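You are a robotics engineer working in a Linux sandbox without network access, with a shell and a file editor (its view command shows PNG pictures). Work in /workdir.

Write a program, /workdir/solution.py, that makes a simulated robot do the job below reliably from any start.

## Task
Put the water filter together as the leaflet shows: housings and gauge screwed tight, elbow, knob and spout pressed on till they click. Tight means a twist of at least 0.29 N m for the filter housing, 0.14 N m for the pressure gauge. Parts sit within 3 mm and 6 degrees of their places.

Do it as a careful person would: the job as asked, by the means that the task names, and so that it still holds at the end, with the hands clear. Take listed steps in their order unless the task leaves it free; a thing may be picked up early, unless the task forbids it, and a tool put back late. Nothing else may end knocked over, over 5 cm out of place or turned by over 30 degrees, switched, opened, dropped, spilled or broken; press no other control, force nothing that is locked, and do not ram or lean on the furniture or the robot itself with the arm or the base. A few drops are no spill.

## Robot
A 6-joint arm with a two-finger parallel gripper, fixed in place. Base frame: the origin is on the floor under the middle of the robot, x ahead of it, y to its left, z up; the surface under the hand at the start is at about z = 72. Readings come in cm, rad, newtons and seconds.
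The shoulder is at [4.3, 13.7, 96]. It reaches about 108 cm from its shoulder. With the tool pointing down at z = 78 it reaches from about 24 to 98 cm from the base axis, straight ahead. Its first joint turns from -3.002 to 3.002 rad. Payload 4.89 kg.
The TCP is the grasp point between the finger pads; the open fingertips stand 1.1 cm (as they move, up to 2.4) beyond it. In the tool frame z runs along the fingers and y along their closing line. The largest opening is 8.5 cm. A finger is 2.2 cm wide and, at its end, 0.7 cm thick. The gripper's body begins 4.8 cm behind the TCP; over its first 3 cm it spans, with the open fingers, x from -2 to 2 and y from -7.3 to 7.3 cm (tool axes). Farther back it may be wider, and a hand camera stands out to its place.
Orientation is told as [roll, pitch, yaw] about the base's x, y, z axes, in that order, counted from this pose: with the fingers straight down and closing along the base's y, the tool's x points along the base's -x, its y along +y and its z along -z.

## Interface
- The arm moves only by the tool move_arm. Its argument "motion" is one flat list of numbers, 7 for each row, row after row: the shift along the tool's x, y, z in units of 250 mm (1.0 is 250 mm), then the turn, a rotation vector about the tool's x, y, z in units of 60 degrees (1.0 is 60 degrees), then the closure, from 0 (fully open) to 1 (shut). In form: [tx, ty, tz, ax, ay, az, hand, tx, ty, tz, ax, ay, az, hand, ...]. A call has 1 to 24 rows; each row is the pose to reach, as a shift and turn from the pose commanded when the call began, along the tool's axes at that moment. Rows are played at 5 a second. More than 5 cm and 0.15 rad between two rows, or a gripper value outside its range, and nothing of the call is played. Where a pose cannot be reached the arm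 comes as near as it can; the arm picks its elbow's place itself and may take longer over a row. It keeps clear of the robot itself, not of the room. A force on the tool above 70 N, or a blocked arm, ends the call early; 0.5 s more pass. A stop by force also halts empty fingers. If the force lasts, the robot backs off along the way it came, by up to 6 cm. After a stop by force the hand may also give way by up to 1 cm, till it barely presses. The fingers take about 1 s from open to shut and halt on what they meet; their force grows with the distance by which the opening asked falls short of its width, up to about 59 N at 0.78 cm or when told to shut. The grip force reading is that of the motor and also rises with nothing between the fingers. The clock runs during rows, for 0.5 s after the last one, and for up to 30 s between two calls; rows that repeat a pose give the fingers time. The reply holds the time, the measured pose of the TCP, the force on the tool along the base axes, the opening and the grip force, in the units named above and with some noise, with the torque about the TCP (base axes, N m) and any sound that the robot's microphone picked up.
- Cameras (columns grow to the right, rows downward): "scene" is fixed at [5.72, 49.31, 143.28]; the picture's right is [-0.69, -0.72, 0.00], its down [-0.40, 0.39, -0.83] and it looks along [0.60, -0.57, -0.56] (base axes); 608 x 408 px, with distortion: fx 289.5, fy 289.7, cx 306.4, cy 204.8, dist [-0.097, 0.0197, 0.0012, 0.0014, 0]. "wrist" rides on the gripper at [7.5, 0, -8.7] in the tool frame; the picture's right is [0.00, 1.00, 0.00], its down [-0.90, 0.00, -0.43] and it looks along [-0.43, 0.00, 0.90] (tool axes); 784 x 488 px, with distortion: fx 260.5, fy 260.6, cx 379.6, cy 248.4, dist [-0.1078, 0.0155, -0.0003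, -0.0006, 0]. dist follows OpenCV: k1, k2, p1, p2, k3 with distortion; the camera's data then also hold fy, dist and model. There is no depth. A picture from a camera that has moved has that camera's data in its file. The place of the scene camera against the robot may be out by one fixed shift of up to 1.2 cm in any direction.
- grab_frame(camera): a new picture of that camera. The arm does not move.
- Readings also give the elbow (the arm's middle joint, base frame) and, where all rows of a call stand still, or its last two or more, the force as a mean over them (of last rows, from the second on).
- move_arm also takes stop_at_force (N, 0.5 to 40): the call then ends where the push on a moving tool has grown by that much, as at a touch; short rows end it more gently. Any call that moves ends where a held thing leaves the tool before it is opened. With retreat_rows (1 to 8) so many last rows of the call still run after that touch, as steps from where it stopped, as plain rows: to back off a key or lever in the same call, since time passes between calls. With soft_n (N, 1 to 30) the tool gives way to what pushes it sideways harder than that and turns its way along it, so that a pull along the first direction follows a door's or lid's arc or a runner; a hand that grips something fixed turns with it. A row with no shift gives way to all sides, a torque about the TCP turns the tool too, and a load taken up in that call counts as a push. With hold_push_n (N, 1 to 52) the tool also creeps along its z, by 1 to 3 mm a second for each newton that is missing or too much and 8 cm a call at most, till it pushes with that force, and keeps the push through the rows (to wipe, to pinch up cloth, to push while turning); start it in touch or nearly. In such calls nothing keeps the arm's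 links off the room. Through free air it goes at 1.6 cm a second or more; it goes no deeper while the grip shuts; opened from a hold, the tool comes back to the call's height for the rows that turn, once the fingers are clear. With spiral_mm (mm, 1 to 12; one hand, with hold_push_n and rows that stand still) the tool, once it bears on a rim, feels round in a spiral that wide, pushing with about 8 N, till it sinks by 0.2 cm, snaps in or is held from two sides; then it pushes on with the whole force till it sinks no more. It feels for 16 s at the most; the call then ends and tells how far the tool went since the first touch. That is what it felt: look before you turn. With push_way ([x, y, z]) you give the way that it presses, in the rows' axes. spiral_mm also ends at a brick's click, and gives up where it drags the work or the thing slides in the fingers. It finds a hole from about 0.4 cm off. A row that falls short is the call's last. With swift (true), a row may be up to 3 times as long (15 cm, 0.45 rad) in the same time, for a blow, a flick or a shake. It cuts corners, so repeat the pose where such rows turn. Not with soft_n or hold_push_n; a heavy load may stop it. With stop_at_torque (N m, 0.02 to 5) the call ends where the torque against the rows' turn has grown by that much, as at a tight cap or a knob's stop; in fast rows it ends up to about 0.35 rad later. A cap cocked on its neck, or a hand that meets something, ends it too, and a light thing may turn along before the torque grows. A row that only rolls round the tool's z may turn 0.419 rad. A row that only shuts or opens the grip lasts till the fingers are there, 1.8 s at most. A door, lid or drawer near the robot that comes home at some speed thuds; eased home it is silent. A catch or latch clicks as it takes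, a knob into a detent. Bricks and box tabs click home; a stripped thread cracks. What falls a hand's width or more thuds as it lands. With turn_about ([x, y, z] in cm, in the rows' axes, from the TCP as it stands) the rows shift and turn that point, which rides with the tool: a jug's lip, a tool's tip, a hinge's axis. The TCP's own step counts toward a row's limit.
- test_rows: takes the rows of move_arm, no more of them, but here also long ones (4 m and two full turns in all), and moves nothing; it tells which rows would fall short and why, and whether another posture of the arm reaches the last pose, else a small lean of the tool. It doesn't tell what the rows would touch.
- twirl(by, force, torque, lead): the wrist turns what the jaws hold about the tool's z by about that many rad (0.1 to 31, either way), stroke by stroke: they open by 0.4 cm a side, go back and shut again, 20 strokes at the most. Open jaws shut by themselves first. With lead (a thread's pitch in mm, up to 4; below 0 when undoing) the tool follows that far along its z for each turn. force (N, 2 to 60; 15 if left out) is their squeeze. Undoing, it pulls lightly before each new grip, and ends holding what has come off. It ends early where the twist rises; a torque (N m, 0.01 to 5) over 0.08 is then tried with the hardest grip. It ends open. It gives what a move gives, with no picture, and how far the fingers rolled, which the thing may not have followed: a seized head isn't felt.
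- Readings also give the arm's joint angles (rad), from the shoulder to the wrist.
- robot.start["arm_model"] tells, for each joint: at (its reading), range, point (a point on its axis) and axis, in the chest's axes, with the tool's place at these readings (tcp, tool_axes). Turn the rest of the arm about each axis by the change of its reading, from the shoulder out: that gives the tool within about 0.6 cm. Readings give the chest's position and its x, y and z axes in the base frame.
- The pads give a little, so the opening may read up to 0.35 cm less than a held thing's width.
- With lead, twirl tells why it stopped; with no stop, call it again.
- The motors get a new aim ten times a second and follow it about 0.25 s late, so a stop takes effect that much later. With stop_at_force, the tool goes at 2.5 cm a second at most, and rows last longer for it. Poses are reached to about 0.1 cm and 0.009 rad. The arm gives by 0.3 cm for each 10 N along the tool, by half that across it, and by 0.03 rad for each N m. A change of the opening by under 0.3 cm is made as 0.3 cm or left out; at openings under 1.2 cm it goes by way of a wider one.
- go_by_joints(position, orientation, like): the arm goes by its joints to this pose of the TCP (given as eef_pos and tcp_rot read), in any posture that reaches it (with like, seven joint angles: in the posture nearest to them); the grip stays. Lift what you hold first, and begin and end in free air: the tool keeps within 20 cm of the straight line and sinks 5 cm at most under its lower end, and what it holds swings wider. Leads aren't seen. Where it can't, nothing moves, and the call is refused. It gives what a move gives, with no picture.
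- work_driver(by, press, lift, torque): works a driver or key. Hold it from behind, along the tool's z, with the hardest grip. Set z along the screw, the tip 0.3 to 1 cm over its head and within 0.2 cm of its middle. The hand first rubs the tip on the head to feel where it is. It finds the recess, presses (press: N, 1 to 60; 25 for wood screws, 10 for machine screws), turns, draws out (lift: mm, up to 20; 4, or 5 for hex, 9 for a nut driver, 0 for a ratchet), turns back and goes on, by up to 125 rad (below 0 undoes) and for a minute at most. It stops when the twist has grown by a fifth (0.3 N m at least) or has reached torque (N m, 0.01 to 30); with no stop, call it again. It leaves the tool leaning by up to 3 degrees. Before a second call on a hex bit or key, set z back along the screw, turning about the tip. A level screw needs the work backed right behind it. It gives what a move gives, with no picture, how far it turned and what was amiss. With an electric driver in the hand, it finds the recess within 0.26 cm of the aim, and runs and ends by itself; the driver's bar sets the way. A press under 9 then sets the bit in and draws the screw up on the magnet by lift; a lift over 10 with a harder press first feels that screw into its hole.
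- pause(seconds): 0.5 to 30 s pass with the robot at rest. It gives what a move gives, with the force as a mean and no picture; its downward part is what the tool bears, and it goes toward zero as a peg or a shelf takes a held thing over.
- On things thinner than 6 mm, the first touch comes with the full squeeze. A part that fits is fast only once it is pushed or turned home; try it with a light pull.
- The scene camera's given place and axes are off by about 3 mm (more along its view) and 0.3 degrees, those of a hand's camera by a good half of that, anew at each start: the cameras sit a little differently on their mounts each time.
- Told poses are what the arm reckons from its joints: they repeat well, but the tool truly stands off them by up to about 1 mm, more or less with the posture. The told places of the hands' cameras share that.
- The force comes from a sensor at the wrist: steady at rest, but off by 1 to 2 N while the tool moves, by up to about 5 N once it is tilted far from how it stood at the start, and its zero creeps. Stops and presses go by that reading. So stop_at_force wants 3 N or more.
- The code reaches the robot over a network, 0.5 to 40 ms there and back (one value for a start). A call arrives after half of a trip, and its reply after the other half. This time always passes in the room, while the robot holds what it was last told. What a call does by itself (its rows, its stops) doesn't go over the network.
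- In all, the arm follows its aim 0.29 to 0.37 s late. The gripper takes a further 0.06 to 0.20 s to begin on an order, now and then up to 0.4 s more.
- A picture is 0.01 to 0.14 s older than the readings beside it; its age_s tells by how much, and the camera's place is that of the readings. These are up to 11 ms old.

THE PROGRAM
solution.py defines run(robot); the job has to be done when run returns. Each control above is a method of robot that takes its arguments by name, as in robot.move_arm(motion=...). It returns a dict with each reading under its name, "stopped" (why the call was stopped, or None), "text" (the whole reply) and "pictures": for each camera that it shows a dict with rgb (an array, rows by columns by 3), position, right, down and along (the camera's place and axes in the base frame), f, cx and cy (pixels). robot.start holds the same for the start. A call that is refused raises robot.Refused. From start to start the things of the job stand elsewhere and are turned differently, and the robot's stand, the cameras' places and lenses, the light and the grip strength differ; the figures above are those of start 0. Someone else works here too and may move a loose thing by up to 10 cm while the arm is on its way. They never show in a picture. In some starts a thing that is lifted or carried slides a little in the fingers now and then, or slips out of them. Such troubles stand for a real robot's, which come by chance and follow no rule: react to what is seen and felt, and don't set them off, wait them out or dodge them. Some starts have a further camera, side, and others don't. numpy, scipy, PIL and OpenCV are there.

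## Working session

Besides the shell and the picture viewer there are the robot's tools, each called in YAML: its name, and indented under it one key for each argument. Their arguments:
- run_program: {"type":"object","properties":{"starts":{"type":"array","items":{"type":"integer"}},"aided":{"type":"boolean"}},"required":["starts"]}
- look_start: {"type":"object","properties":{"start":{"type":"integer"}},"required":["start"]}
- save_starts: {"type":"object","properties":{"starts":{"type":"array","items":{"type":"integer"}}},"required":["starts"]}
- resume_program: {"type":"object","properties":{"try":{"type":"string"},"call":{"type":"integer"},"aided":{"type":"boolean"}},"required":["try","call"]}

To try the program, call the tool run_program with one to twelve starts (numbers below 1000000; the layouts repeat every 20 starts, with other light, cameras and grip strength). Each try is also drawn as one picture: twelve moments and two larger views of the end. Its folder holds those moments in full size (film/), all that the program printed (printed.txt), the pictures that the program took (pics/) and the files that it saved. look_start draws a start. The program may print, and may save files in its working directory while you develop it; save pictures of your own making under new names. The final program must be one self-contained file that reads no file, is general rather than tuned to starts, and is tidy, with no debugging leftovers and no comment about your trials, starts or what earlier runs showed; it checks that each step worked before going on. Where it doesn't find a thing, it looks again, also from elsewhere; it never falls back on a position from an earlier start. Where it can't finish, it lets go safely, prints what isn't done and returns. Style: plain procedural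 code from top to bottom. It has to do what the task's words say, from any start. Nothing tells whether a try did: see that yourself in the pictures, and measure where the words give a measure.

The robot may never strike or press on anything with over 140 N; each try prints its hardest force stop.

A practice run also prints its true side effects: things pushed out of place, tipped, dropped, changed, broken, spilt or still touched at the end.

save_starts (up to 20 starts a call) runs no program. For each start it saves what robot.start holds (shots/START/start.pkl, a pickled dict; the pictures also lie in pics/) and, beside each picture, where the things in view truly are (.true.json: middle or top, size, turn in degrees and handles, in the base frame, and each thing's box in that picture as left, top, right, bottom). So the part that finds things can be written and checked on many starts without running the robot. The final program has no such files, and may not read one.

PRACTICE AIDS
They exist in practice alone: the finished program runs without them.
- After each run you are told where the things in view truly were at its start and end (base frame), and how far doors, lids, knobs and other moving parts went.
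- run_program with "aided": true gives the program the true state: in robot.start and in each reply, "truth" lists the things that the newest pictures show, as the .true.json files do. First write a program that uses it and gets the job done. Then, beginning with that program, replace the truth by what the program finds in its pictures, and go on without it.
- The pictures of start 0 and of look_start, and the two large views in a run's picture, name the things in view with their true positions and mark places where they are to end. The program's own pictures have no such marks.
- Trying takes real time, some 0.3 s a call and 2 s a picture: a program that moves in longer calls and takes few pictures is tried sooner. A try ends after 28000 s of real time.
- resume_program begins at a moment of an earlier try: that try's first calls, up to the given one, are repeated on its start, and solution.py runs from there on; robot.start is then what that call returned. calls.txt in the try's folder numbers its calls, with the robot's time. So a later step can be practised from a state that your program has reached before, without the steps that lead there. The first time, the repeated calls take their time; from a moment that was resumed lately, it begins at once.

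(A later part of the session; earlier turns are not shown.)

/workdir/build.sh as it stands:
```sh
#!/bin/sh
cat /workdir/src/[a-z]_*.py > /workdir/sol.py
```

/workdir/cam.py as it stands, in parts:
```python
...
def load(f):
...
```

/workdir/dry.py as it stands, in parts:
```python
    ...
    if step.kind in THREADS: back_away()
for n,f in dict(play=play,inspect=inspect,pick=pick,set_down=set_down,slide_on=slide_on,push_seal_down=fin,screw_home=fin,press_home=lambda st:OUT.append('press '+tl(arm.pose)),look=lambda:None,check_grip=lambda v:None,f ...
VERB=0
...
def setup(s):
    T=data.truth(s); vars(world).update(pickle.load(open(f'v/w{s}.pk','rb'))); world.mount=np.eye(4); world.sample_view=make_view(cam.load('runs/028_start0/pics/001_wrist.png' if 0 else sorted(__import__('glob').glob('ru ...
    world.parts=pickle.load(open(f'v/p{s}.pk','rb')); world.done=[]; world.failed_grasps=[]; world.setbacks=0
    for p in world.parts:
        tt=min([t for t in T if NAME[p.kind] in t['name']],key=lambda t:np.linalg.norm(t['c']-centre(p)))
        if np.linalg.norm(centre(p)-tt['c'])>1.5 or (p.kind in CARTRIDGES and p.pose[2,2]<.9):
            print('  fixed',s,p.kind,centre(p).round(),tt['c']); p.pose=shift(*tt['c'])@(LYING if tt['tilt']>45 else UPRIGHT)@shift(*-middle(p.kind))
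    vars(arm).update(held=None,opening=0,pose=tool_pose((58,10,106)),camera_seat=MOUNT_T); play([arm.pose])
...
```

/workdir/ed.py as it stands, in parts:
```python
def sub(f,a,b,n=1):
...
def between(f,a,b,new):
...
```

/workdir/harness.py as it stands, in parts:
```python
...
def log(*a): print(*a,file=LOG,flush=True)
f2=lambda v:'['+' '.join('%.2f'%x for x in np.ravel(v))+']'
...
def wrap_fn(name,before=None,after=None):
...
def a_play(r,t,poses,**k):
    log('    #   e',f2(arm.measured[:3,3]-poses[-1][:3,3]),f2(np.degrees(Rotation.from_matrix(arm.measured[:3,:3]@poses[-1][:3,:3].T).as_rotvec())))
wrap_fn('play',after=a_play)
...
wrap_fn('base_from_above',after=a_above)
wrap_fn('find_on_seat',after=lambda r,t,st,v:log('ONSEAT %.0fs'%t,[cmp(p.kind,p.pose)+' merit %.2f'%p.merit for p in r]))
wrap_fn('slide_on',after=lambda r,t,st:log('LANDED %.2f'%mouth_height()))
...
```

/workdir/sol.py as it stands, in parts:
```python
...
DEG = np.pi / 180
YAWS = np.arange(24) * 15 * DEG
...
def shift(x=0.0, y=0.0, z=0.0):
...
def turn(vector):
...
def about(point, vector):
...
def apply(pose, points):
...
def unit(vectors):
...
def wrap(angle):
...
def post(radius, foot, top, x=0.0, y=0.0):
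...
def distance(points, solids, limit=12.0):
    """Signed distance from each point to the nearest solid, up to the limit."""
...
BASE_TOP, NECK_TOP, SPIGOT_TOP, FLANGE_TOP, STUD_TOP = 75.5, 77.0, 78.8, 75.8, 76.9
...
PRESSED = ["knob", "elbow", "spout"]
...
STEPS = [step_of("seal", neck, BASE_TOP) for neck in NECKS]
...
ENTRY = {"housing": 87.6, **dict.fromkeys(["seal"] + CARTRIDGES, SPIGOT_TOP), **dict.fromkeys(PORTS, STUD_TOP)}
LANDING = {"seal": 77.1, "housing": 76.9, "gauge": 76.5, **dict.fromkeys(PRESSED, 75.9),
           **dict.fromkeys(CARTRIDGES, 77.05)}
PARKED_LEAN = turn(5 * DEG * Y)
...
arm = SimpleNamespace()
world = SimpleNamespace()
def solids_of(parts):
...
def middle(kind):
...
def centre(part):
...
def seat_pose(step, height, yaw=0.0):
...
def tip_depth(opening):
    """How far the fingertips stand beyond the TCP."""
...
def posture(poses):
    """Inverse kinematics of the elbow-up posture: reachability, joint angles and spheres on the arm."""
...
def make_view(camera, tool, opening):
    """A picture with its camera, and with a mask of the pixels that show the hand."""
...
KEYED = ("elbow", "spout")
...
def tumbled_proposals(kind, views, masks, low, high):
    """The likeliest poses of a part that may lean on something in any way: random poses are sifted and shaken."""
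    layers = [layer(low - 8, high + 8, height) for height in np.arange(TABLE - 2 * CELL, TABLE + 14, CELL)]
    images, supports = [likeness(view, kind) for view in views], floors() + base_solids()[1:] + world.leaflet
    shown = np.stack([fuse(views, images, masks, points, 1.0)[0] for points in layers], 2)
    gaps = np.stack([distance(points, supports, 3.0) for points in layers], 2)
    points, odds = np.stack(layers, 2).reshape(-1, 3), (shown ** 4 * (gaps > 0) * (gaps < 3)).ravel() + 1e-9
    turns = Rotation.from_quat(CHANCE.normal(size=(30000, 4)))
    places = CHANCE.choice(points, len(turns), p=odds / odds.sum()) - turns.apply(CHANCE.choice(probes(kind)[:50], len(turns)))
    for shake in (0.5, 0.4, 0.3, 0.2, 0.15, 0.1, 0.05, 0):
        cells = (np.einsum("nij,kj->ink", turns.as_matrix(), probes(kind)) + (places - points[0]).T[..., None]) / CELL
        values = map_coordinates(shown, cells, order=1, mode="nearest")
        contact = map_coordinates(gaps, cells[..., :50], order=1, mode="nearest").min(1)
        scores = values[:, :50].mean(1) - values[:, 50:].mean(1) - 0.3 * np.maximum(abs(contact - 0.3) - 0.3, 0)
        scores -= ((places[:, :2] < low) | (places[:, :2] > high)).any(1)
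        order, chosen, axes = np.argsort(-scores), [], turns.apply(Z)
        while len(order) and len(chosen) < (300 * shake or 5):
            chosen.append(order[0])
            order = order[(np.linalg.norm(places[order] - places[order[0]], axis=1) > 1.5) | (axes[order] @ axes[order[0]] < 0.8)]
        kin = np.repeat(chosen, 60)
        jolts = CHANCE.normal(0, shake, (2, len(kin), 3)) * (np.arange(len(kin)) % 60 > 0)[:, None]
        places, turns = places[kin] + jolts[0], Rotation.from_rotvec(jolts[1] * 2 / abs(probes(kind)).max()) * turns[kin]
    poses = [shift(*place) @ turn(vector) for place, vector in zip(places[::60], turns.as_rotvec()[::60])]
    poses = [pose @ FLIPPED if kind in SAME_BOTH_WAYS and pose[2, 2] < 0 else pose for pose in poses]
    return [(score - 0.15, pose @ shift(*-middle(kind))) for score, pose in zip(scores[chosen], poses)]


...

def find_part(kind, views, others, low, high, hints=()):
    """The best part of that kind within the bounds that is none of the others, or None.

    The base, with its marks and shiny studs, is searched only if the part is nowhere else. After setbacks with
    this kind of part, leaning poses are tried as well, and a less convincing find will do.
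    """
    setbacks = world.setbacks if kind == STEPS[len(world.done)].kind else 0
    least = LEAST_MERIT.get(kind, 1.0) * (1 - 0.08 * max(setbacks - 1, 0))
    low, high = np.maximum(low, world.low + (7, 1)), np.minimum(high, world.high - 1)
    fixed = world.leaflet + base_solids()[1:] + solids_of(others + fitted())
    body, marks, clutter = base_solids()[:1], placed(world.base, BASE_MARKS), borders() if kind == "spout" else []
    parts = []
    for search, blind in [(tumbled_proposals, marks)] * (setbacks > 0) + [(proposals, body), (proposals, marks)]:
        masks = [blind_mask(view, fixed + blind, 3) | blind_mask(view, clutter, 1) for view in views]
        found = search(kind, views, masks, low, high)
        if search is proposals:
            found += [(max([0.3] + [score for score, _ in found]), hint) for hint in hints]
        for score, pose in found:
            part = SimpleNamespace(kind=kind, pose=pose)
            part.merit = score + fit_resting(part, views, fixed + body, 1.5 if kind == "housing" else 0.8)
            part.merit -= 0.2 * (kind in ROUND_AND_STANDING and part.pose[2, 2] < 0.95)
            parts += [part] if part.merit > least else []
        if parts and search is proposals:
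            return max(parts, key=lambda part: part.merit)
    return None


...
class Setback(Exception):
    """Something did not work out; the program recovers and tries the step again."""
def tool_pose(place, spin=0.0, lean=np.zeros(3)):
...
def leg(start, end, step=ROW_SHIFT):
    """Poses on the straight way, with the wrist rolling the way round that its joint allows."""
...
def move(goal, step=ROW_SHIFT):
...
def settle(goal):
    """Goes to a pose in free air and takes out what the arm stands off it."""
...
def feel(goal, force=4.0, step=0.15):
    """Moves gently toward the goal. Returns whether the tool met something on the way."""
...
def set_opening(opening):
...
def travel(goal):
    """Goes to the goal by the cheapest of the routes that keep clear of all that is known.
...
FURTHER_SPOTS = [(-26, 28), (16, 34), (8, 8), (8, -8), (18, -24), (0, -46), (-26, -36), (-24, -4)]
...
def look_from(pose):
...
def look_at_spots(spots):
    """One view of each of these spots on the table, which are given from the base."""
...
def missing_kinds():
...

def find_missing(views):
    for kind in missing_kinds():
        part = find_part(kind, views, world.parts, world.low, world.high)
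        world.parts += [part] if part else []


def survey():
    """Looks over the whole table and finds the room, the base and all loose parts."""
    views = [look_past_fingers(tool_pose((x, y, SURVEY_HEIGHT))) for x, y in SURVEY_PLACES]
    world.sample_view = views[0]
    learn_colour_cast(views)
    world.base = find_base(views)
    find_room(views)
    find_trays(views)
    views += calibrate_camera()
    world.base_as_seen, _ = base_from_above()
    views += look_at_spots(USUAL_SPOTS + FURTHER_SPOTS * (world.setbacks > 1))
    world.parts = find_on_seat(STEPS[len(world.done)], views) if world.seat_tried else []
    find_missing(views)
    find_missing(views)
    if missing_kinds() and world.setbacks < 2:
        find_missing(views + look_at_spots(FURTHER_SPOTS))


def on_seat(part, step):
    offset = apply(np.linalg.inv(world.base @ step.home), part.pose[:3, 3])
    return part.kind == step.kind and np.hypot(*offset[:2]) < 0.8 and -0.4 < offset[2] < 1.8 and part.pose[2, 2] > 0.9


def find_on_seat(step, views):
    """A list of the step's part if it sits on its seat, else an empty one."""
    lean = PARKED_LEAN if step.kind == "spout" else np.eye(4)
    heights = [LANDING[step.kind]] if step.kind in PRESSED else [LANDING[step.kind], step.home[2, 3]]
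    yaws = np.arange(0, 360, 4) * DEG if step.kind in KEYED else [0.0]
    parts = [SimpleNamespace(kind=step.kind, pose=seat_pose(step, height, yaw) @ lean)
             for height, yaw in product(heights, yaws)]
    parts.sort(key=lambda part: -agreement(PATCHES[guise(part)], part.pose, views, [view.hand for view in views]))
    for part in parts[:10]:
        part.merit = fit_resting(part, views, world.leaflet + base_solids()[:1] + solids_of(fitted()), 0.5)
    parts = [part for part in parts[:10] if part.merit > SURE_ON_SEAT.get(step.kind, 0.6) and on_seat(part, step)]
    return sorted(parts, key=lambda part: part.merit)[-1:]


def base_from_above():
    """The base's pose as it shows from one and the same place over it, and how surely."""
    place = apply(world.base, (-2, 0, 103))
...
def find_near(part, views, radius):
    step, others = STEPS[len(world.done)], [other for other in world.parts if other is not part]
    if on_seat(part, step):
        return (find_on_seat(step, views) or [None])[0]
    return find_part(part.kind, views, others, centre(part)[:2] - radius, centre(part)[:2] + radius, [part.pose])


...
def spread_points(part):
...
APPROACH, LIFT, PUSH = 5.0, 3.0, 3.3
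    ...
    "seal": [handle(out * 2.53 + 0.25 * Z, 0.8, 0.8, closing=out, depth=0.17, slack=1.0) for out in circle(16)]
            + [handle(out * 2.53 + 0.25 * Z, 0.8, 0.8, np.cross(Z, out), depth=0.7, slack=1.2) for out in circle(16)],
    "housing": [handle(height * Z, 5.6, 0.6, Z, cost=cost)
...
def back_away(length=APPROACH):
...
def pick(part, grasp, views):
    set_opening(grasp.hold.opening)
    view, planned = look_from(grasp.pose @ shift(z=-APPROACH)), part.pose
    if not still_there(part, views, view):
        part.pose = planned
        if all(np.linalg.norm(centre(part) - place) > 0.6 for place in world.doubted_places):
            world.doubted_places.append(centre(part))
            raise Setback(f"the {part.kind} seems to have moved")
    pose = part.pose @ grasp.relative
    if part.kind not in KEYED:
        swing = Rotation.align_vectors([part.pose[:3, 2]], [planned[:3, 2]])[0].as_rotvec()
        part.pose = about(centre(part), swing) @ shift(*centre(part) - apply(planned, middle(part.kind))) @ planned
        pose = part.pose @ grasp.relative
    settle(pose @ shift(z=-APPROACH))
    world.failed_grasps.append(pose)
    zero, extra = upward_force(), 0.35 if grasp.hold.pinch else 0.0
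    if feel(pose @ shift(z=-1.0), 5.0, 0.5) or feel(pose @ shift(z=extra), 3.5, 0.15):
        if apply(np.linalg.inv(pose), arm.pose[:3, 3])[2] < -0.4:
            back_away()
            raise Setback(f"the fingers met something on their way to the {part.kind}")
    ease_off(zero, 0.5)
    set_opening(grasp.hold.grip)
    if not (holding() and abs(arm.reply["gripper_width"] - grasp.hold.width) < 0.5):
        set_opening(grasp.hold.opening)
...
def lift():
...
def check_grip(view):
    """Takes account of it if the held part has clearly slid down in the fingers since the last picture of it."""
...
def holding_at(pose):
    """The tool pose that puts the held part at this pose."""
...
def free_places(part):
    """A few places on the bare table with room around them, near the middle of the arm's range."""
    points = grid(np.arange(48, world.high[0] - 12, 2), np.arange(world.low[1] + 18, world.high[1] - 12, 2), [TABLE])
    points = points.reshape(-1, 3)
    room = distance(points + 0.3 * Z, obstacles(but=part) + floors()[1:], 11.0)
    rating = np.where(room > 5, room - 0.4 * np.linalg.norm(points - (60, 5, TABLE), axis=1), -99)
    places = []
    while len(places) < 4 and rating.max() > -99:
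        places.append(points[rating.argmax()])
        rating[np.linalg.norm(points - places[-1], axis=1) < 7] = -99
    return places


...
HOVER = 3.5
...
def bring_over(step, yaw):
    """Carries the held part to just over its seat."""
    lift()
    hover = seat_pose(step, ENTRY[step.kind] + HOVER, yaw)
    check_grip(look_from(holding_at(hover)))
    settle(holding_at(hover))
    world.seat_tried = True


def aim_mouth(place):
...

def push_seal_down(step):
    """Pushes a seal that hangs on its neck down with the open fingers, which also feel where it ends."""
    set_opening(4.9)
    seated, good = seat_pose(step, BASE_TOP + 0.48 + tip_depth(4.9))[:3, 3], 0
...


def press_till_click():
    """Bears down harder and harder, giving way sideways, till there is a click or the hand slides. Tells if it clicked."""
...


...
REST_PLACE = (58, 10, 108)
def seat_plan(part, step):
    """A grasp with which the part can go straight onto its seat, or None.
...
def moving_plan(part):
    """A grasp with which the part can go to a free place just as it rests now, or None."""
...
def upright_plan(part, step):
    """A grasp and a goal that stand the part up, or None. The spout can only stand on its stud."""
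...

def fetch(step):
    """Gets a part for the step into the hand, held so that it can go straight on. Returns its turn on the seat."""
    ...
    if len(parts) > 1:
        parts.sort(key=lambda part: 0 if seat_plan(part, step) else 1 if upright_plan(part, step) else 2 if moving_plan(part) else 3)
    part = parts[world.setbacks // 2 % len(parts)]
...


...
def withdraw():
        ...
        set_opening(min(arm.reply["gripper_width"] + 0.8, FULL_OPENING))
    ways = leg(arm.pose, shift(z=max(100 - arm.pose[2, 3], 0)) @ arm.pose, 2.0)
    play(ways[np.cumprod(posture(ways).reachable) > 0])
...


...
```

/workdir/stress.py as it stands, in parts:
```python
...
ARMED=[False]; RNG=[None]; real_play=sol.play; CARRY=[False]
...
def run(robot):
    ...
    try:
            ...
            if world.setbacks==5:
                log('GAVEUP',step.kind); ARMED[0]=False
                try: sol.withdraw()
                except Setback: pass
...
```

```bash
cd /workdir && cat > e1.py <<'EOF'
from ed import *
between('f','def on_seat(part, step):','    parts.sort(key=lambda part: -agreement','''def on_seat(part, step):
    offset = apply(np.linalg.inv(world.base @ step.home), part.pose[:3, 3])
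    centred = np.hypot(*offset[:2]) < (2.0 if step.kind == "seal" else 0.8)
    return part.kind == step.kind and centred and -0.4 < offset[2] < 1.8 and part.pose[2, 2] > 0.87


def seated_poses(step):
    """The ways in which the step's part may sit on its seat; a seal often hangs aslant on its neck."""
    if step.kind == "seal":
        return [seat_pose(step, BASE_TOP)] + [seat_pose(step, BASE_TOP + 1.05, yaw) @ shift(offset) @ turn(22 * DEG * Y)
                                              for yaw, offset in product(YAWS, (0.2, 0.6, 1.0, 1.4))]
    lean = PARKED_LEAN if step.kind == "spout" else np.eye(4)
    heights = [LANDING[step.kind]] if step.kind in PRESSED else [LANDING[step.kind], step.home[2, 3]]
    yaws = np.arange(0, 360, 4) * DEG if step.kind in KEYED else [0.0]
    return [seat_pose(step, height, yaw) @ lean for height, yaw in product(heights, yaws)]


def find_on_seat(step, views):
    """A list of the step's part if it sits on its seat, else an empty one."""
    parts = [SimpleNamespace(kind=step.kind, pose=pose) for pose in seated_poses(step)]
''')
between('h','def push_seal_down(step):','def press_till_click','''def centre_seal(step, offset):
    """Nudges a seal that has caught on its neck toward the middle from all sides, with the open fingers."""
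    set_opening(7.5)
    seat, first = seat_pose(step, BASE_TOP + tip_depth(7.5))[:3, 3], np.arctan2(offset[1], offset[0])
    for angle in np.array([90, 0, 45, 135]) * DEG:
        spin = wrap(2 * (first + angle)) / 2
        travel(tool_pose(seat + offset + 4.5 * Z, spin))
        feel(tool_pose(seat + offset - 0.3 * Z, spin), 3.5, 0.25)
        pose, offset = tool_pose((*seat[:2], arm.measured[2, 3] + 0.1), spin), 0
        for side in (-1.0, 1.0):
            feel(pose @ shift(y=side), 6.0, 0.25)
        move(pose @ shift(z=-4.5))


def push_seal_down(step):
    """Pushes a seal down its neck with the open fingers. Tells whether they feel it on its seat all round."""
    set_opening(4.9)
    seated, good = seat_pose(step, BASE_TOP + 0.48 + tip_depth(4.9))[:3, 3], 0
    for spin in np.array([0, 90, 45, -45, 20, -70]) * DEG:
        travel(tool_pose(seated + 3.5 * Z, spin))
        feel(tool_pose(seated - 0.45 * Z, spin), 7.0, 0.25)
        good = good + 1 if abs(arm.measured[2, 3] - seated[2]) < 0.25 else 0
        back_away(3.5)
        if good == 2:
            return True
    return False


def seat_seal(step, seal):
    offset = (centre(seal) - seat_pose(step, 0)[:3, 3]) * (1, 1, 0)
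    for attempt in range(3):
        if attempt or np.linalg.norm(offset) > 0.3:
            centre_seal(step, 0.6 * offset * (attempt == 0))
        if push_seal_down(step):
            return
    raise Setback("the seal is not on its seat")


''')
sub('i','        push_seal_down(step)\n','        seat_seal(step, seated[0])\n')
sub('h','''    lift()
    hover = seat_pose(step, ENTRY[step.kind] + HOVER, yaw)
    check_grip(look_from(holding_at(hover)))
    settle(holding_at(hover))
    world.seat_tried = True
''','''    lift()
    hover, world.seat_tried = seat_pose(step, ENTRY[step.kind] + HOVER, yaw), True
    check_grip(look_from(holding_at(hover)))
    settle(holding_at(hover))
''')
sub('i','''def fetch(step):''','''def handiness(part, step):
    """Ranks equal parts; one that has fallen on the base comes first, as it may be in the way."""
    if distance(spread_points(part), [post(4.0, BASE_TOP, 90, *seat_pose(step, 0)[:2, 3])]).min() < 0:
        return 4
    return 3 if seat_plan(part, step) else 2 if upright_plan(part, step) else 1 if moving_plan(part) else 0


def fetch(step):''')
sub('i','''parts.sort(key=lambda part: 0 if seat_plan(part, step) else 1 if upright_plan(part, step) else 2 if moving_plan(part) else 3)''',
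 '''parts.sort(key=lambda part: -handiness(part, step))''')
sub('i','one that has fallen on the base comes first, as it may be in the way','one that has fallen near the seat comes first, as it is in the way')
# lenient last pass
sub('d','def find_part(kind, views, others, low, high, hints=()):','def find_part(kind, views, others, low, high, leniency=0.0, hints=()):')
sub('d','(1 - 0.08 * max(setbacks - 1, 0))','(1 - max(leniency, 0.07 * (setbacks - 1)))')
between('f','def find_missing(views):','def survey','''def find_missing(views, leniency=0.0):
    for kind in missing_kinds():
        part = find_part(kind, views, world.parts, world.low, world.high, leniency)
        world.parts += [part] if part else []


''')
sub('f','''    if missing_kinds() and world.setbacks < 2:
        find_missing(views + look_at_spots(FURTHER_SPOTS))''','''    if missing_kinds() and world.setbacks < 2:
        views += look_at_spots(FURTHER_SPOTS)
        find_missing(views)
    find_missing(views, leniency=0.15)''')
sub('f','''    return find_part(part.kind, views, others, centre(part)[:2] - radius, centre(part)[:2] + radius, [part.pose])''',
'''    place = centre(part)[:2]
    return find_part(part.kind, views, others, place - radius, place + radius, hints=[part.pose])''')
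sub('g','''    view, planned = look_from(grasp.pose @ shift(z=-APPROACH)), part.pose
''','''    world.failed_grasps.append(grasp.pose)
    view, planned = look_from(grasp.pose @ shift(z=-APPROACH)), part.pose
''')
sub('g','''            world.doubted_places.append(centre(part))
''','''            world.doubted_places.append(centre(part))
            world.failed_grasps.pop()
''')
between('g','''    pose = part.pose @ grasp.relative
    if part.kind not in KEYED''','    zero, extra =','''    moved = shift(*centre(part) - apply(planned, middle(part.kind)))
    if part.kind not in KEYED:
        swing = Rotation.align_vectors([part.pose[:3, 2]], [planned[:3, 2]])[0].as_rotvec()
        part.pose = about(centre(part), swing) @ moved @ planned
    pose = part.pose @ grasp.relative
    if not posture(np.array([pose @ shift(z=-APPROACH), shift(z=LIFT) @ pose])).reachable.all():
        pose = moved @ grasp.pose
    settle(pose @ shift(z=-APPROACH))
''')
sub('i','''    ways = leg(arm.pose, shift(z=max(100''','''    if not posture(arm.pose[None]).reachable[0]:
        move(shift(*2.5 * unit(REST_PLACE - arm.pose[:3, 3])) @ arm.pose)
    ways = leg(arm.pose, shift(z=max(100''')
sub('g','depth=0.7, slack=1.2','depth=0.5, slack=0.9')
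sub('g','''    """A few places on the bare table with room around them, near the middle of the arm's range."""''',
'''    """A few places on the bare table with room around them, near the middle of the arm's range.

    A part that is only moved out of the way goes well away from those that are wanted now.
    """''')
sub('g','''    rating = np.where(room > 5,''','''    wanted = [other for other in world.parts if part.kind != other.kind == STEPS[len(world.done)].kind]
    room = np.minimum(room, distance(points, solids_of(wanted), 20.0) - 9)
    rating = np.where(room > 5,''')
sub('harness.py',"""    log('    #   e',""","""    if len(poses): log('    #   e',""")
s=open('dry.py').read()
i=s.index("world.sample_view=make_view("); j=s.index("\n",i)
s=s[:i]+"world.sample_view=make_view(cam.load('start0/pics/000_wrist.png'),tool_pose((52.58,19.32,106.91)),0.)"+s[j:]
s=s.replace('push_seal_down=fin','seat_seal=lambda *a:0'); open('dry.py','w').write(s)
EOF
python e1.py && ./build.sh && python -m pyflakes sol.py; timeout 200 python dry.py 0 | cut -c1-250
```

```text
0 45s 459sim |hous (down U[56 18]) |hous (down L[56 13]) (down U[56 18]) |gaug (down U[56 18]) |knob press 12/-1 |elbo h0 35/-110 (down U[60 6]) h0 12/-31 on 12/-1 press 12/-1 |spou h2 45/-16 on 46/-74 h0 0/14 press 5/-1
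python3.13: No module named pyflakes
```

```bash
cd /workdir && cat > e1.py <<'EOF'
from ed import *
sub('d','size=(30000, 4)','size=(18000, 4)')
sub('f','''    world.parts = find_on_seat(STEPS[len(world.done)], views) if world.seat_tried else []
''','''    seat_first = world.seat_tried and world.setbacks % 3 > 0
    world.parts = find_on_seat(STEPS[len(world.done)], views) if seat_first else []
''')
sub('f','''    """Looks over the whole table and finds the room, the base and all loose parts."""''','''    """Looks over the whole table and finds the room, the base and all loose parts.

    Once a part has been on its way to its seat, it is mostly looked for there first.
    """''')
sub('harness.py',"wrap_fn('find_on_seat',after=lambda r,t,st,v:log('ONSEAT %.0fs'%t,","MER=[]\nwrap_fn('fit_resting',after=lambda r,t,*a:MER.append(r))\nwrap_fn('centre_seal',after=lambda r,t,st,o:log('CENTRED',f2(o)))\nwrap_fn('push_seal_down',after=lambda r,t,st:log('SEALDOWN',r))\nwrap_fn('find_on_seat',before=lambda *a:MER.clear(),after=lambda r,t,st,v:log('ONSEAT %.0fs'%t,st.kind,'best %.2f'%max(MER),")
# stop the practice run at the first step that is given up
sub('stress.py',"log('GAVEUP',step.kind); ARMED[0]=False","log('GAVEUP',step.kind); ARMED[0]=False\n                if step.kind in ('seal','housing'): break")
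EOF
python e1.py && ./build.sh && cp stress.py solution.py; free -m | head -2; nproc
```

```text
               total        used        free      shared  buff/cache   available
Mem:            3984         273        3732          13         196        3711
2
```

run_program:
  starts: [0,4,9,11,12,19]
  aided: true

```text
start 0: the program ran to its end; ended at 3974 s after 2249 calls; force stops 0; side effects: none; picture: runs/039_start0/film.png
truly, at the start (base frame, cm): filter base middle [81.6, 14.9, 75.4], turned -91.0 degrees; housing seal middle [68.0, 49.6, 73.6], turned -87.0 degrees; sediment cartridge middle [78.5, -8.3, 77.8], turned -18.0 degrees; housing seal middle [68.4, 42.5, 73.6], turned -87.0 degrees; carbon cartridge middle [72.8, -20.7, 77.8], turned -150.0 degrees; housing seal middle [68.7, 35.4, 73.6], turned -87.0 degrees; softener cartridge middle [67.9, 21.3, 77.2], turned 59.0 degrees; filter housing middle [56.4, 21.3, 74.8], turned -161.0 degrees; filter housing middle [76.4, 42.9, 79.0], turned -87.0 degrees; filter housing middle [77.6, 50.5, 75.4], turned -108.0 degrees; inlet elbow middle [67.2, 12.4, 72.9], turned 160.0 degrees; pressure gauge middle [87.6, -20.6, 73.6], turned 65.0 degrees; valve knob middle [67.4, -7.6, 73.7], turned -1.0 degrees; swan spout middle [78.8, -30.9, 72.8], turned 174.0 degrees
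truly, at the end (base frame, cm): filter base middle [81.6, 14.9, 75.4], turned -91.0 degrees; housing seal middle [84.4, 14.9, 75.7], turned -88.0 degrees; sediment cartridge middle [84.4, 23.6, 82.3], turned 141.0 degrees; housing seal middle [84.3, 6.1, 75.7], turned -65.0 degrees; carbon cartridge middle [84.3, 14.8, 82.3], turned -121.0 degrees; housing seal middle [84.5, 23.7, 75.7], turned -115.0 degrees; softener cartridge middle [84.2, 6.1, 82.3], turned 45.0 degrees; filter housing middle [84.4, 23.7, 82.4], turned 179.0 degrees; filter housing middle [84.4, 14.9, 82.4], turned 158.0 degrees; filter housing middle [84.3, 6.1, 82.4], turned 158.0 degrees; inlet elbow middle [67.1, 12.4, 72.9], turned 160.0 degrees; pressure gauge middle [77.2, 19.3, 77.5], turned -30.0 degrees; valve knob middle [69.7, 14.8, 73.5], turned 2.0 degrees; swan spout middle [74.6, 3.7, 82.7], turned -90.0 degrees
seal1 seal1 seal0 sedi1 carb0 soft1 hous1 hous1 hous1 gaug1 knob4 elbo5 spou1 2249 606 cpu 990 wall 5219 rss 705

start 4: the program ran to its end; ended at 3440 s after 2005 calls; force stops 0; side effects: none; picture: runs/039_start4/film.png
truly, at the start (base frame, cm): filter base middle [86.0, -6.5, 75.4], turned -95.0 degrees; housing seal middle [72.9, 30.0, 73.6], turned -90.0 degrees; sediment cartridge middle [95.7, -42.2, 77.2], turned 158.0 degrees; housing seal middle [72.9, 22.8, 73.6], turned -90.0 degrees; carbon cartridge middle [82.2, -44.3, 77.8], turned 165.0 degrees; housing seal middle [73.0, 15.7, 73.6], turned -90.0 degrees; softener cartridge middle [83.7, -33.9, 77.8], turned 18.0 degrees; filter housing middle [84.9, 30.4, 79.0], turned -90.0 degrees; filter housing middle [80.9, 22.9, 79.0], turned -90.0 degrees; filter housing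 middle [65.7, -6.3, 74.8], turned 141.0 degrees; inlet elbow middle [98.3, -31.3, 72.9], turned -15.0 degrees; pressure gauge middle [71.7, -52.8, 73.7], turned 25.0 degrees; valve knob middle [78.0, -25.9, 73.7], turned 145.0 degrees; swan spout middle [84.2, -50.2, 72.8], turned -3.0 degrees; draining tray middle [78.7, -35.6, 72.9], turned -90.0 degrees
truly, at the end (base frame, cm): filter base middle [86.0, -6.5, 75.4], turned -95.0 degrees; housing seal middle [88.1, -15.5, 75.7], turned -88.0 degrees; sediment cartridge middle [89.5, 2.1, 82.3], turned 81.0 degrees; housing seal middle [88.9, -6.7, 75.7], turned -46.0 degrees; carbon cartridge middle [88.8, -6.8, 82.3], turned 176.0 degrees; housing seal middle [89.4, 2.1, 75.7], turned -93.0 degrees; softener cartridge middle [88.1, -15.5, 82.3], turned 67.0 degrees; filter housing middle [89.5, 2.1, 82.4], turned -114.0 degrees; filter housing middle [88.1, -15.5, 82.4], turned 148.0 degrees; filter housing middle [88.8, -6.7, 82.4], turned 149.0 degrees; pressure gauge middle [82.0, -1.8, 77.5], turned 40.0 degrees; valve knob middle [81.3, -10.5, 76.9], turned 35.0 degrees; swan spout middle [78.3, -17.1, 82.7], turned -95.0 degrees; draining tray middle [77.4, 22.9, 72.7], turned -90.0 degrees
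seal1 seal1 seal1 sedi1 carb1 soft1 hous1 hous1 hous1 gaug1 knob1 elbo5 spou2 2005 557 cpu 872 wall 4535 rss 705

start 9: the program ran to its end; ended at 3178 s after 1807 calls; force stops 0; side effects: none; picture: runs/039_start9/film.png
truly, at the start (base frame, cm): filter base middle [71.0, 8.0, 75.4], turned -86.0 degrees; housing seal middle [56.9, 45.8, 73.6], turned -92.0 degrees; sediment cartridge middle [84.9, -17.6, 77.2], turned 92.0 degrees; housing seal middle [56.7, 38.7, 73.6], turned -92.0 degrees; carbon cartridge middle [67.5, -29.7, 77.8], turned 145.0 degrees; housing seal middle [56.4, 31.6, 73.6], turned -92.0 degrees; softener cartridge middle [71.9, -19.6, 77.8], turned 25.0 degrees; filter housing middle [71.9, 46.1, 79.0], turned -121.0 degrees; filter housing middle [64.7, 38.4, 79.0], turned -92.0 degrees; filter housing middle [53.3, 16.8, 74.8], turned 141.0 degrees; inlet elbow middle [61.1, -17.0, 73.5], turned 105.0 degrees; pressure gauge middle [51.6, 0.6, 73.7], turned 143.0 degrees; valve knob middle [74.2, -29.1, 73.7], turned -141.0 degrees; swan spout middle [66.8, -36.3, 72.8], turned -9.0 degrees; draining tray middle [61.5, -20.9, 72.9], turned -94.0 degrees
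truly, at the end (base frame, cm): filter base middle [71.1, 7.9, 75.4], turned -87.0 degrees; housing seal middle [74.4, -0.7, 75.7], turned -57.0 degrees; sediment cartridge middle [73.3, 16.9, 82.3], turned 126.0 degrees; housing seal middle [73.9, 8.1, 75.7], turned -115.0 degrees; carbon cartridge middle [73.8, 8.1, 82.3], turned 180.0 degrees; housing seal middle [73.4, 16.9, 75.7], turned -137.0 degrees; softener cartridge middle [74.4, -0.6, 82.3], turned 40.0 degrees; filter housing middle [73.9, 8.1, 82.4], turned -165.0 degrees; filter housing middle [73.3, 16.9, 82.4], turned -104.0 degrees; filter housing middle [74.4, -0.7, 82.4], turned 105.0 degrees; inlet elbow middle [66.0, 19.5, 77.4], turned -90.0 degrees; pressure gauge middle [66.4, 12.1, 77.5], turned 146.0 degrees; valve knob middle [75.4, 3.7, 77.0], turned 90.0 degrees; swan spout middle [64.9, -3.6, 82.7], turned -87.0 degrees; leaflet middle [89.2, 12.4, 85.3], turned -90.0 degrees
seal1 seal1 seal1 sedi0 carb1 soft1 hous1 hous1 hous1 gaug0 knob5 elbo1 spou1 1807 472 cpu 895 wall 4318 rss 743

start 11: the program ran to its end; ended at 4206 s after 2383 calls; force stops 0; side effects: none; picture: runs/039_start11/film.png
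truly, at the start (base frame, cm): filter base middle [77.2, 8.4, 75.4], turned -90.0 degrees; housing seal middle [64.2, 44.5, 73.6], turned -90.0 degrees; sediment cartridge middle [74.1, -19.3, 77.8], turned -105.0 degrees; housing seal middle [64.2, 37.4, 73.6], turned -90.0 degrees; carbon cartridge middle [67.3, -27.6, 77.8], turned -135.0 degrees; housing seal middle [64.2, 30.3, 73.6], turned -90.0 degrees; softener cartridge middle [82.8, -39.0, 77.2], turned -20.0 degrees; filter housing middle [60.8, 17.7, 74.8], turned 100.0 degrees; filter housing middle [72.2, 37.4, 79.0], turned -90.0 degrees; filter housing middle [51.4, 22.8, 74.8], turned 97.0 degrees; inlet elbow middle [75.5, -39.6, 72.9], turned 92.0 degrees; pressure gauge middle [64.2, 0.7, 73.7], turned -176.0 degrees; valve knob middle [49.7, 2.8, 73.1], turned -132.0 degrees; swan spout middle [85.9, -26.0, 72.8], turned 115.0 degrees; draining tray middle [68.7, -20.6, 72.9], turned -90.0 degrees
truly, at the end (base frame, cm): filter base middle [77.2, 8.4, 75.4], turned -90.0 degrees; housing seal middle [79.9, -0.4, 75.7], turned -132.0 degrees; sediment cartridge middle [80.0, 17.2, 82.3], turned -73.0 degrees; housing seal middle [80.0, 8.4, 75.7], turned -66.0 degrees; carbon cartridge middle [79.9, 8.4, 82.3], turned 60.0 degrees; housing seal middle [80.0, 17.2, 75.7], turned -138.0 degrees; softener cartridge middle [73.4, -42.7, 73.9], turned -94.0 degrees; filter housing middle [80.0, 17.2, 82.4], turned 23.0 degrees; filter housing middle [80.0, 8.4, 82.4], turned 133.0 degrees; filter housing middle [79.9, -0.4, 82.4], turned -54.0 degrees; inlet elbow middle [72.8, 20.3, 77.4], turned -91.0 degrees; pressure gauge middle [72.8, 12.8, 77.5], turned -159.0 degrees; valve knob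 middle [72.7, 4.0, 76.9], turned -159.0 degrees; swan spout middle [70.3, -2.8, 82.7], turned -90.0 degrees; leaflet middle [94.2, 12.4, 85.3], turned -90.0 degrees
seal1 seal1 seal1 sedi2 carb2 soft5 hous1 hous3 hous1 gaug0 knob1 elbo1 spou2 2383 661 cpu 1267 wall 5386 rss 765

start 12: the program ran to its end; ended at 3563 s after 1971 calls; force stops 0; side effects: none; picture: runs/039_start12/film.png
truly, at the start (base frame, cm): filter base middle [75.7, -7.1, 75.4], turned -95.0 degrees; housing seal middle [64.0, 30.9, 73.6], turned -92.0 degrees; sediment cartridge middle [77.6, -38.2, 77.8], turned -108.0 degrees; housing seal middle [63.8, 23.8, 73.6], turned -92.0 degrees; carbon cartridge middle [79.9, -44.9, 77.8], turned -80.0 degrees; housing seal middle [63.5, 16.6, 73.6], turned -92.0 degrees; softener cartridge middle [76.2, -28.4, 77.8], turned -90.0 degrees; filter housing middle [76.1, 30.8, 79.0], turned -92.0 degrees; filter housing middle [71.8, 23.5, 79.0], turned -92.0 degrees; filter housing middle [75.5, 15.8, 79.0], turned -92.0 degrees; inlet elbow middle [81.1, -29.8, 73.5], turned -20.0 degrees; pressure gauge middle [71.1, -40.3, 74.3], turned -174.0 degrees; valve knob middle [89.4, -33.0, 73.1], turned -63.0 degrees; swan spout middle [72.2, -52.6, 72.8], turned 6.0 degrees; draining tray middle [68.3, 23.6, 72.7], turned -92.0 degrees
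truly, at the end (base frame, cm): filter base middle [75.6, -7.1, 75.4], turned -95.0 degrees; housing seal middle [78.5, -7.4, 75.7], turned -116.0 degrees; sediment cartridge middle [84.6, -5.5, 76.2], turned -166.0 degrees; housing seal middle [77.7, -16.1, 75.7], turned 163.0 degrees; carbon cartridge middle [78.5, -7.3, 82.3], turned -53.0 degrees; housing seal middle [79.2, 1.4, 75.7], turned -146.0 degrees; softener cartridge middle [77.7, -16.1, 82.3], turned -74.0 degrees; filter housing middle [78.4, -7.4, 82.4], turned -149.0 degrees; filter housing middle [77.7, -16.1, 82.4], turned 148.0 degrees; filter housing middle [79.2, 1.4, 82.4], turned -92.0 degrees; inlet elbow middle [72.3, 5.1, 77.4], turned -98.0 degrees; pressure gauge middle [71.7, -2.3, 77.5], turned -163.0 degrees; valve knob middle [70.9, -11.1, 76.9], turned -62.0 degrees; swan spout middle [67.8, -17.7, 82.7], turned -95.0 degrees; draining tray middle [68.3, 23.6, 72.7], turned -92.0 degrees
seal2 seal1 seal1 sedi5 carb1 soft1 hous1 hous1 hous1 gaug0 knob1 elbo1 spou1 1971 495 cpu 1154 wall 4913 rss 766

start 19: the program ran to its end; ended at 3283 s after 1897 calls; force stops 0; side effects: none; picture: runs/039_start19/film.png
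truly, at the start (base frame, cm): filter base middle [75.6, 9.0, 75.4], turned -85.0 degrees; housing seal middle [62.4, 44.8, 73.6], turned -87.0 degrees; sediment cartridge middle [59.4, 7.9, 77.2], turned -76.0 degrees; housing seal middle [62.8, 37.7, 73.6], turned -87.0 degrees; carbon cartridge middle [79.4, -27.0, 77.8], turned 14.0 degrees; housing seal middle [63.2, 30.6, 73.6], turned -87.0 degrees; softener cartridge middle [85.6, -37.9, 77.2], turned 135.0 degrees; filter housing middle [74.3, 45.9, 79.0], turned -87.0 degrees; filter housing middle [70.8, 38.1, 79.0], turned -87.0 degrees; filter housing middle [88.9, 39.9, 74.8], turned -10.0 degrees; inlet elbow middle [56.6, 2.0, 72.9], turned -103.0 degrees; pressure gauge middle [50.5, 13.3, 73.7], turned 126.0 degrees; valve knob middle [81.4, -14.5, 73.7], turned -26.0 degrees; swan spout middle [70.6, -15.4, 73.4], turned -5.0 degrees; draining tray middle [67.3, 37.9, 72.7], turned -87.0 degrees
truly, at the end (base frame, cm): filter base middle [75.2, 8.8, 75.4], turned -84.0 degrees; housing seal middle [78.1, 9.1, 75.7], turned -110.0 degrees; sediment cartridge middle [77.0, 17.9, 82.3], turned -56.0 degrees; housing seal middle [78.9, 0.4, 75.7], turned -90.0 degrees; carbon cartridge middle [78.0, 9.1, 82.3], turned -81.0 degrees; housing seal middle [77.1, 17.9, 75.7], turned -143.0 degrees; softener cartridge middle [78.9, 0.4, 82.3], turned 174.0 degrees; filter housing middle [78.0, 9.1, 82.4], turned -129.0 degrees; filter housing middle [77.1, 17.9, 82.4], turned -97.0 degrees; filter housing middle [78.9, 0.4, 82.4], turned -65.0 degrees; inlet elbow middle [69.7, 20.1, 77.4], turned -88.0 degrees; pressure gauge middle [70.4, 12.7, 77.5], turned 129.0 degrees; valve knob middle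 [71.3, 4.0, 76.9], turned -36.0 degrees; swan spout middle [69.6, -3.0, 82.7], turned -84.0 degrees
seal1 seal1 seal1 sedi0 carb1 soft1 hous1 hous1 hous1 gaug3 knob1 elbo1 spou1 1897 482 cpu 868 wall 4498 rss 771
```

```bash
cd /workdir && ls && ls tries 2>/dev/null | tail -12; cat L
```

```text
L
__pycache__
all_truth.txt
base_geo.py
build.sh
cam.py
data.py
dev.py
dev2.py
dev3.py
devfull.py
dry.py
dry2.py
dry3.py
e1.py
e2.py
ed.py
fit0.py
harness.py
lib0.py
lib1.py
mount2.npy
off.py
pics
r10.sh
r5.sh
rd.sh
reg.py
runs
sheet.py
shots
sol.py
sol_034plus.py
solution.py
src
src_bak6
src_bak7
start0
stress.py
t1.py
t10.py
t11.py
t12.py
t13.py
t14.py
t15.py
t16.py
t17.py
t18.py
t19.py
t2.py
t20.py
t21.py
t22.py
t23.py
t24.py
t25.py
t26.py
t27.py
t28.py
t29.py
t3.py
t30.py
t31.py
t32.py
t33.py
t4.py
t5.py
t6.py
t7.py
t8.py
t9.py
v
#!/bin/sh
# L [runprefix] : log without move lines
d=$(ls -d /workdir/runs/${1:-}* | tail -1); echo $d; grep -v '^    [#p]' $d/log.txt
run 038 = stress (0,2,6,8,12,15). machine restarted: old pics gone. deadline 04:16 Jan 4
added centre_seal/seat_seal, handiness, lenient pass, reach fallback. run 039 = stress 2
```

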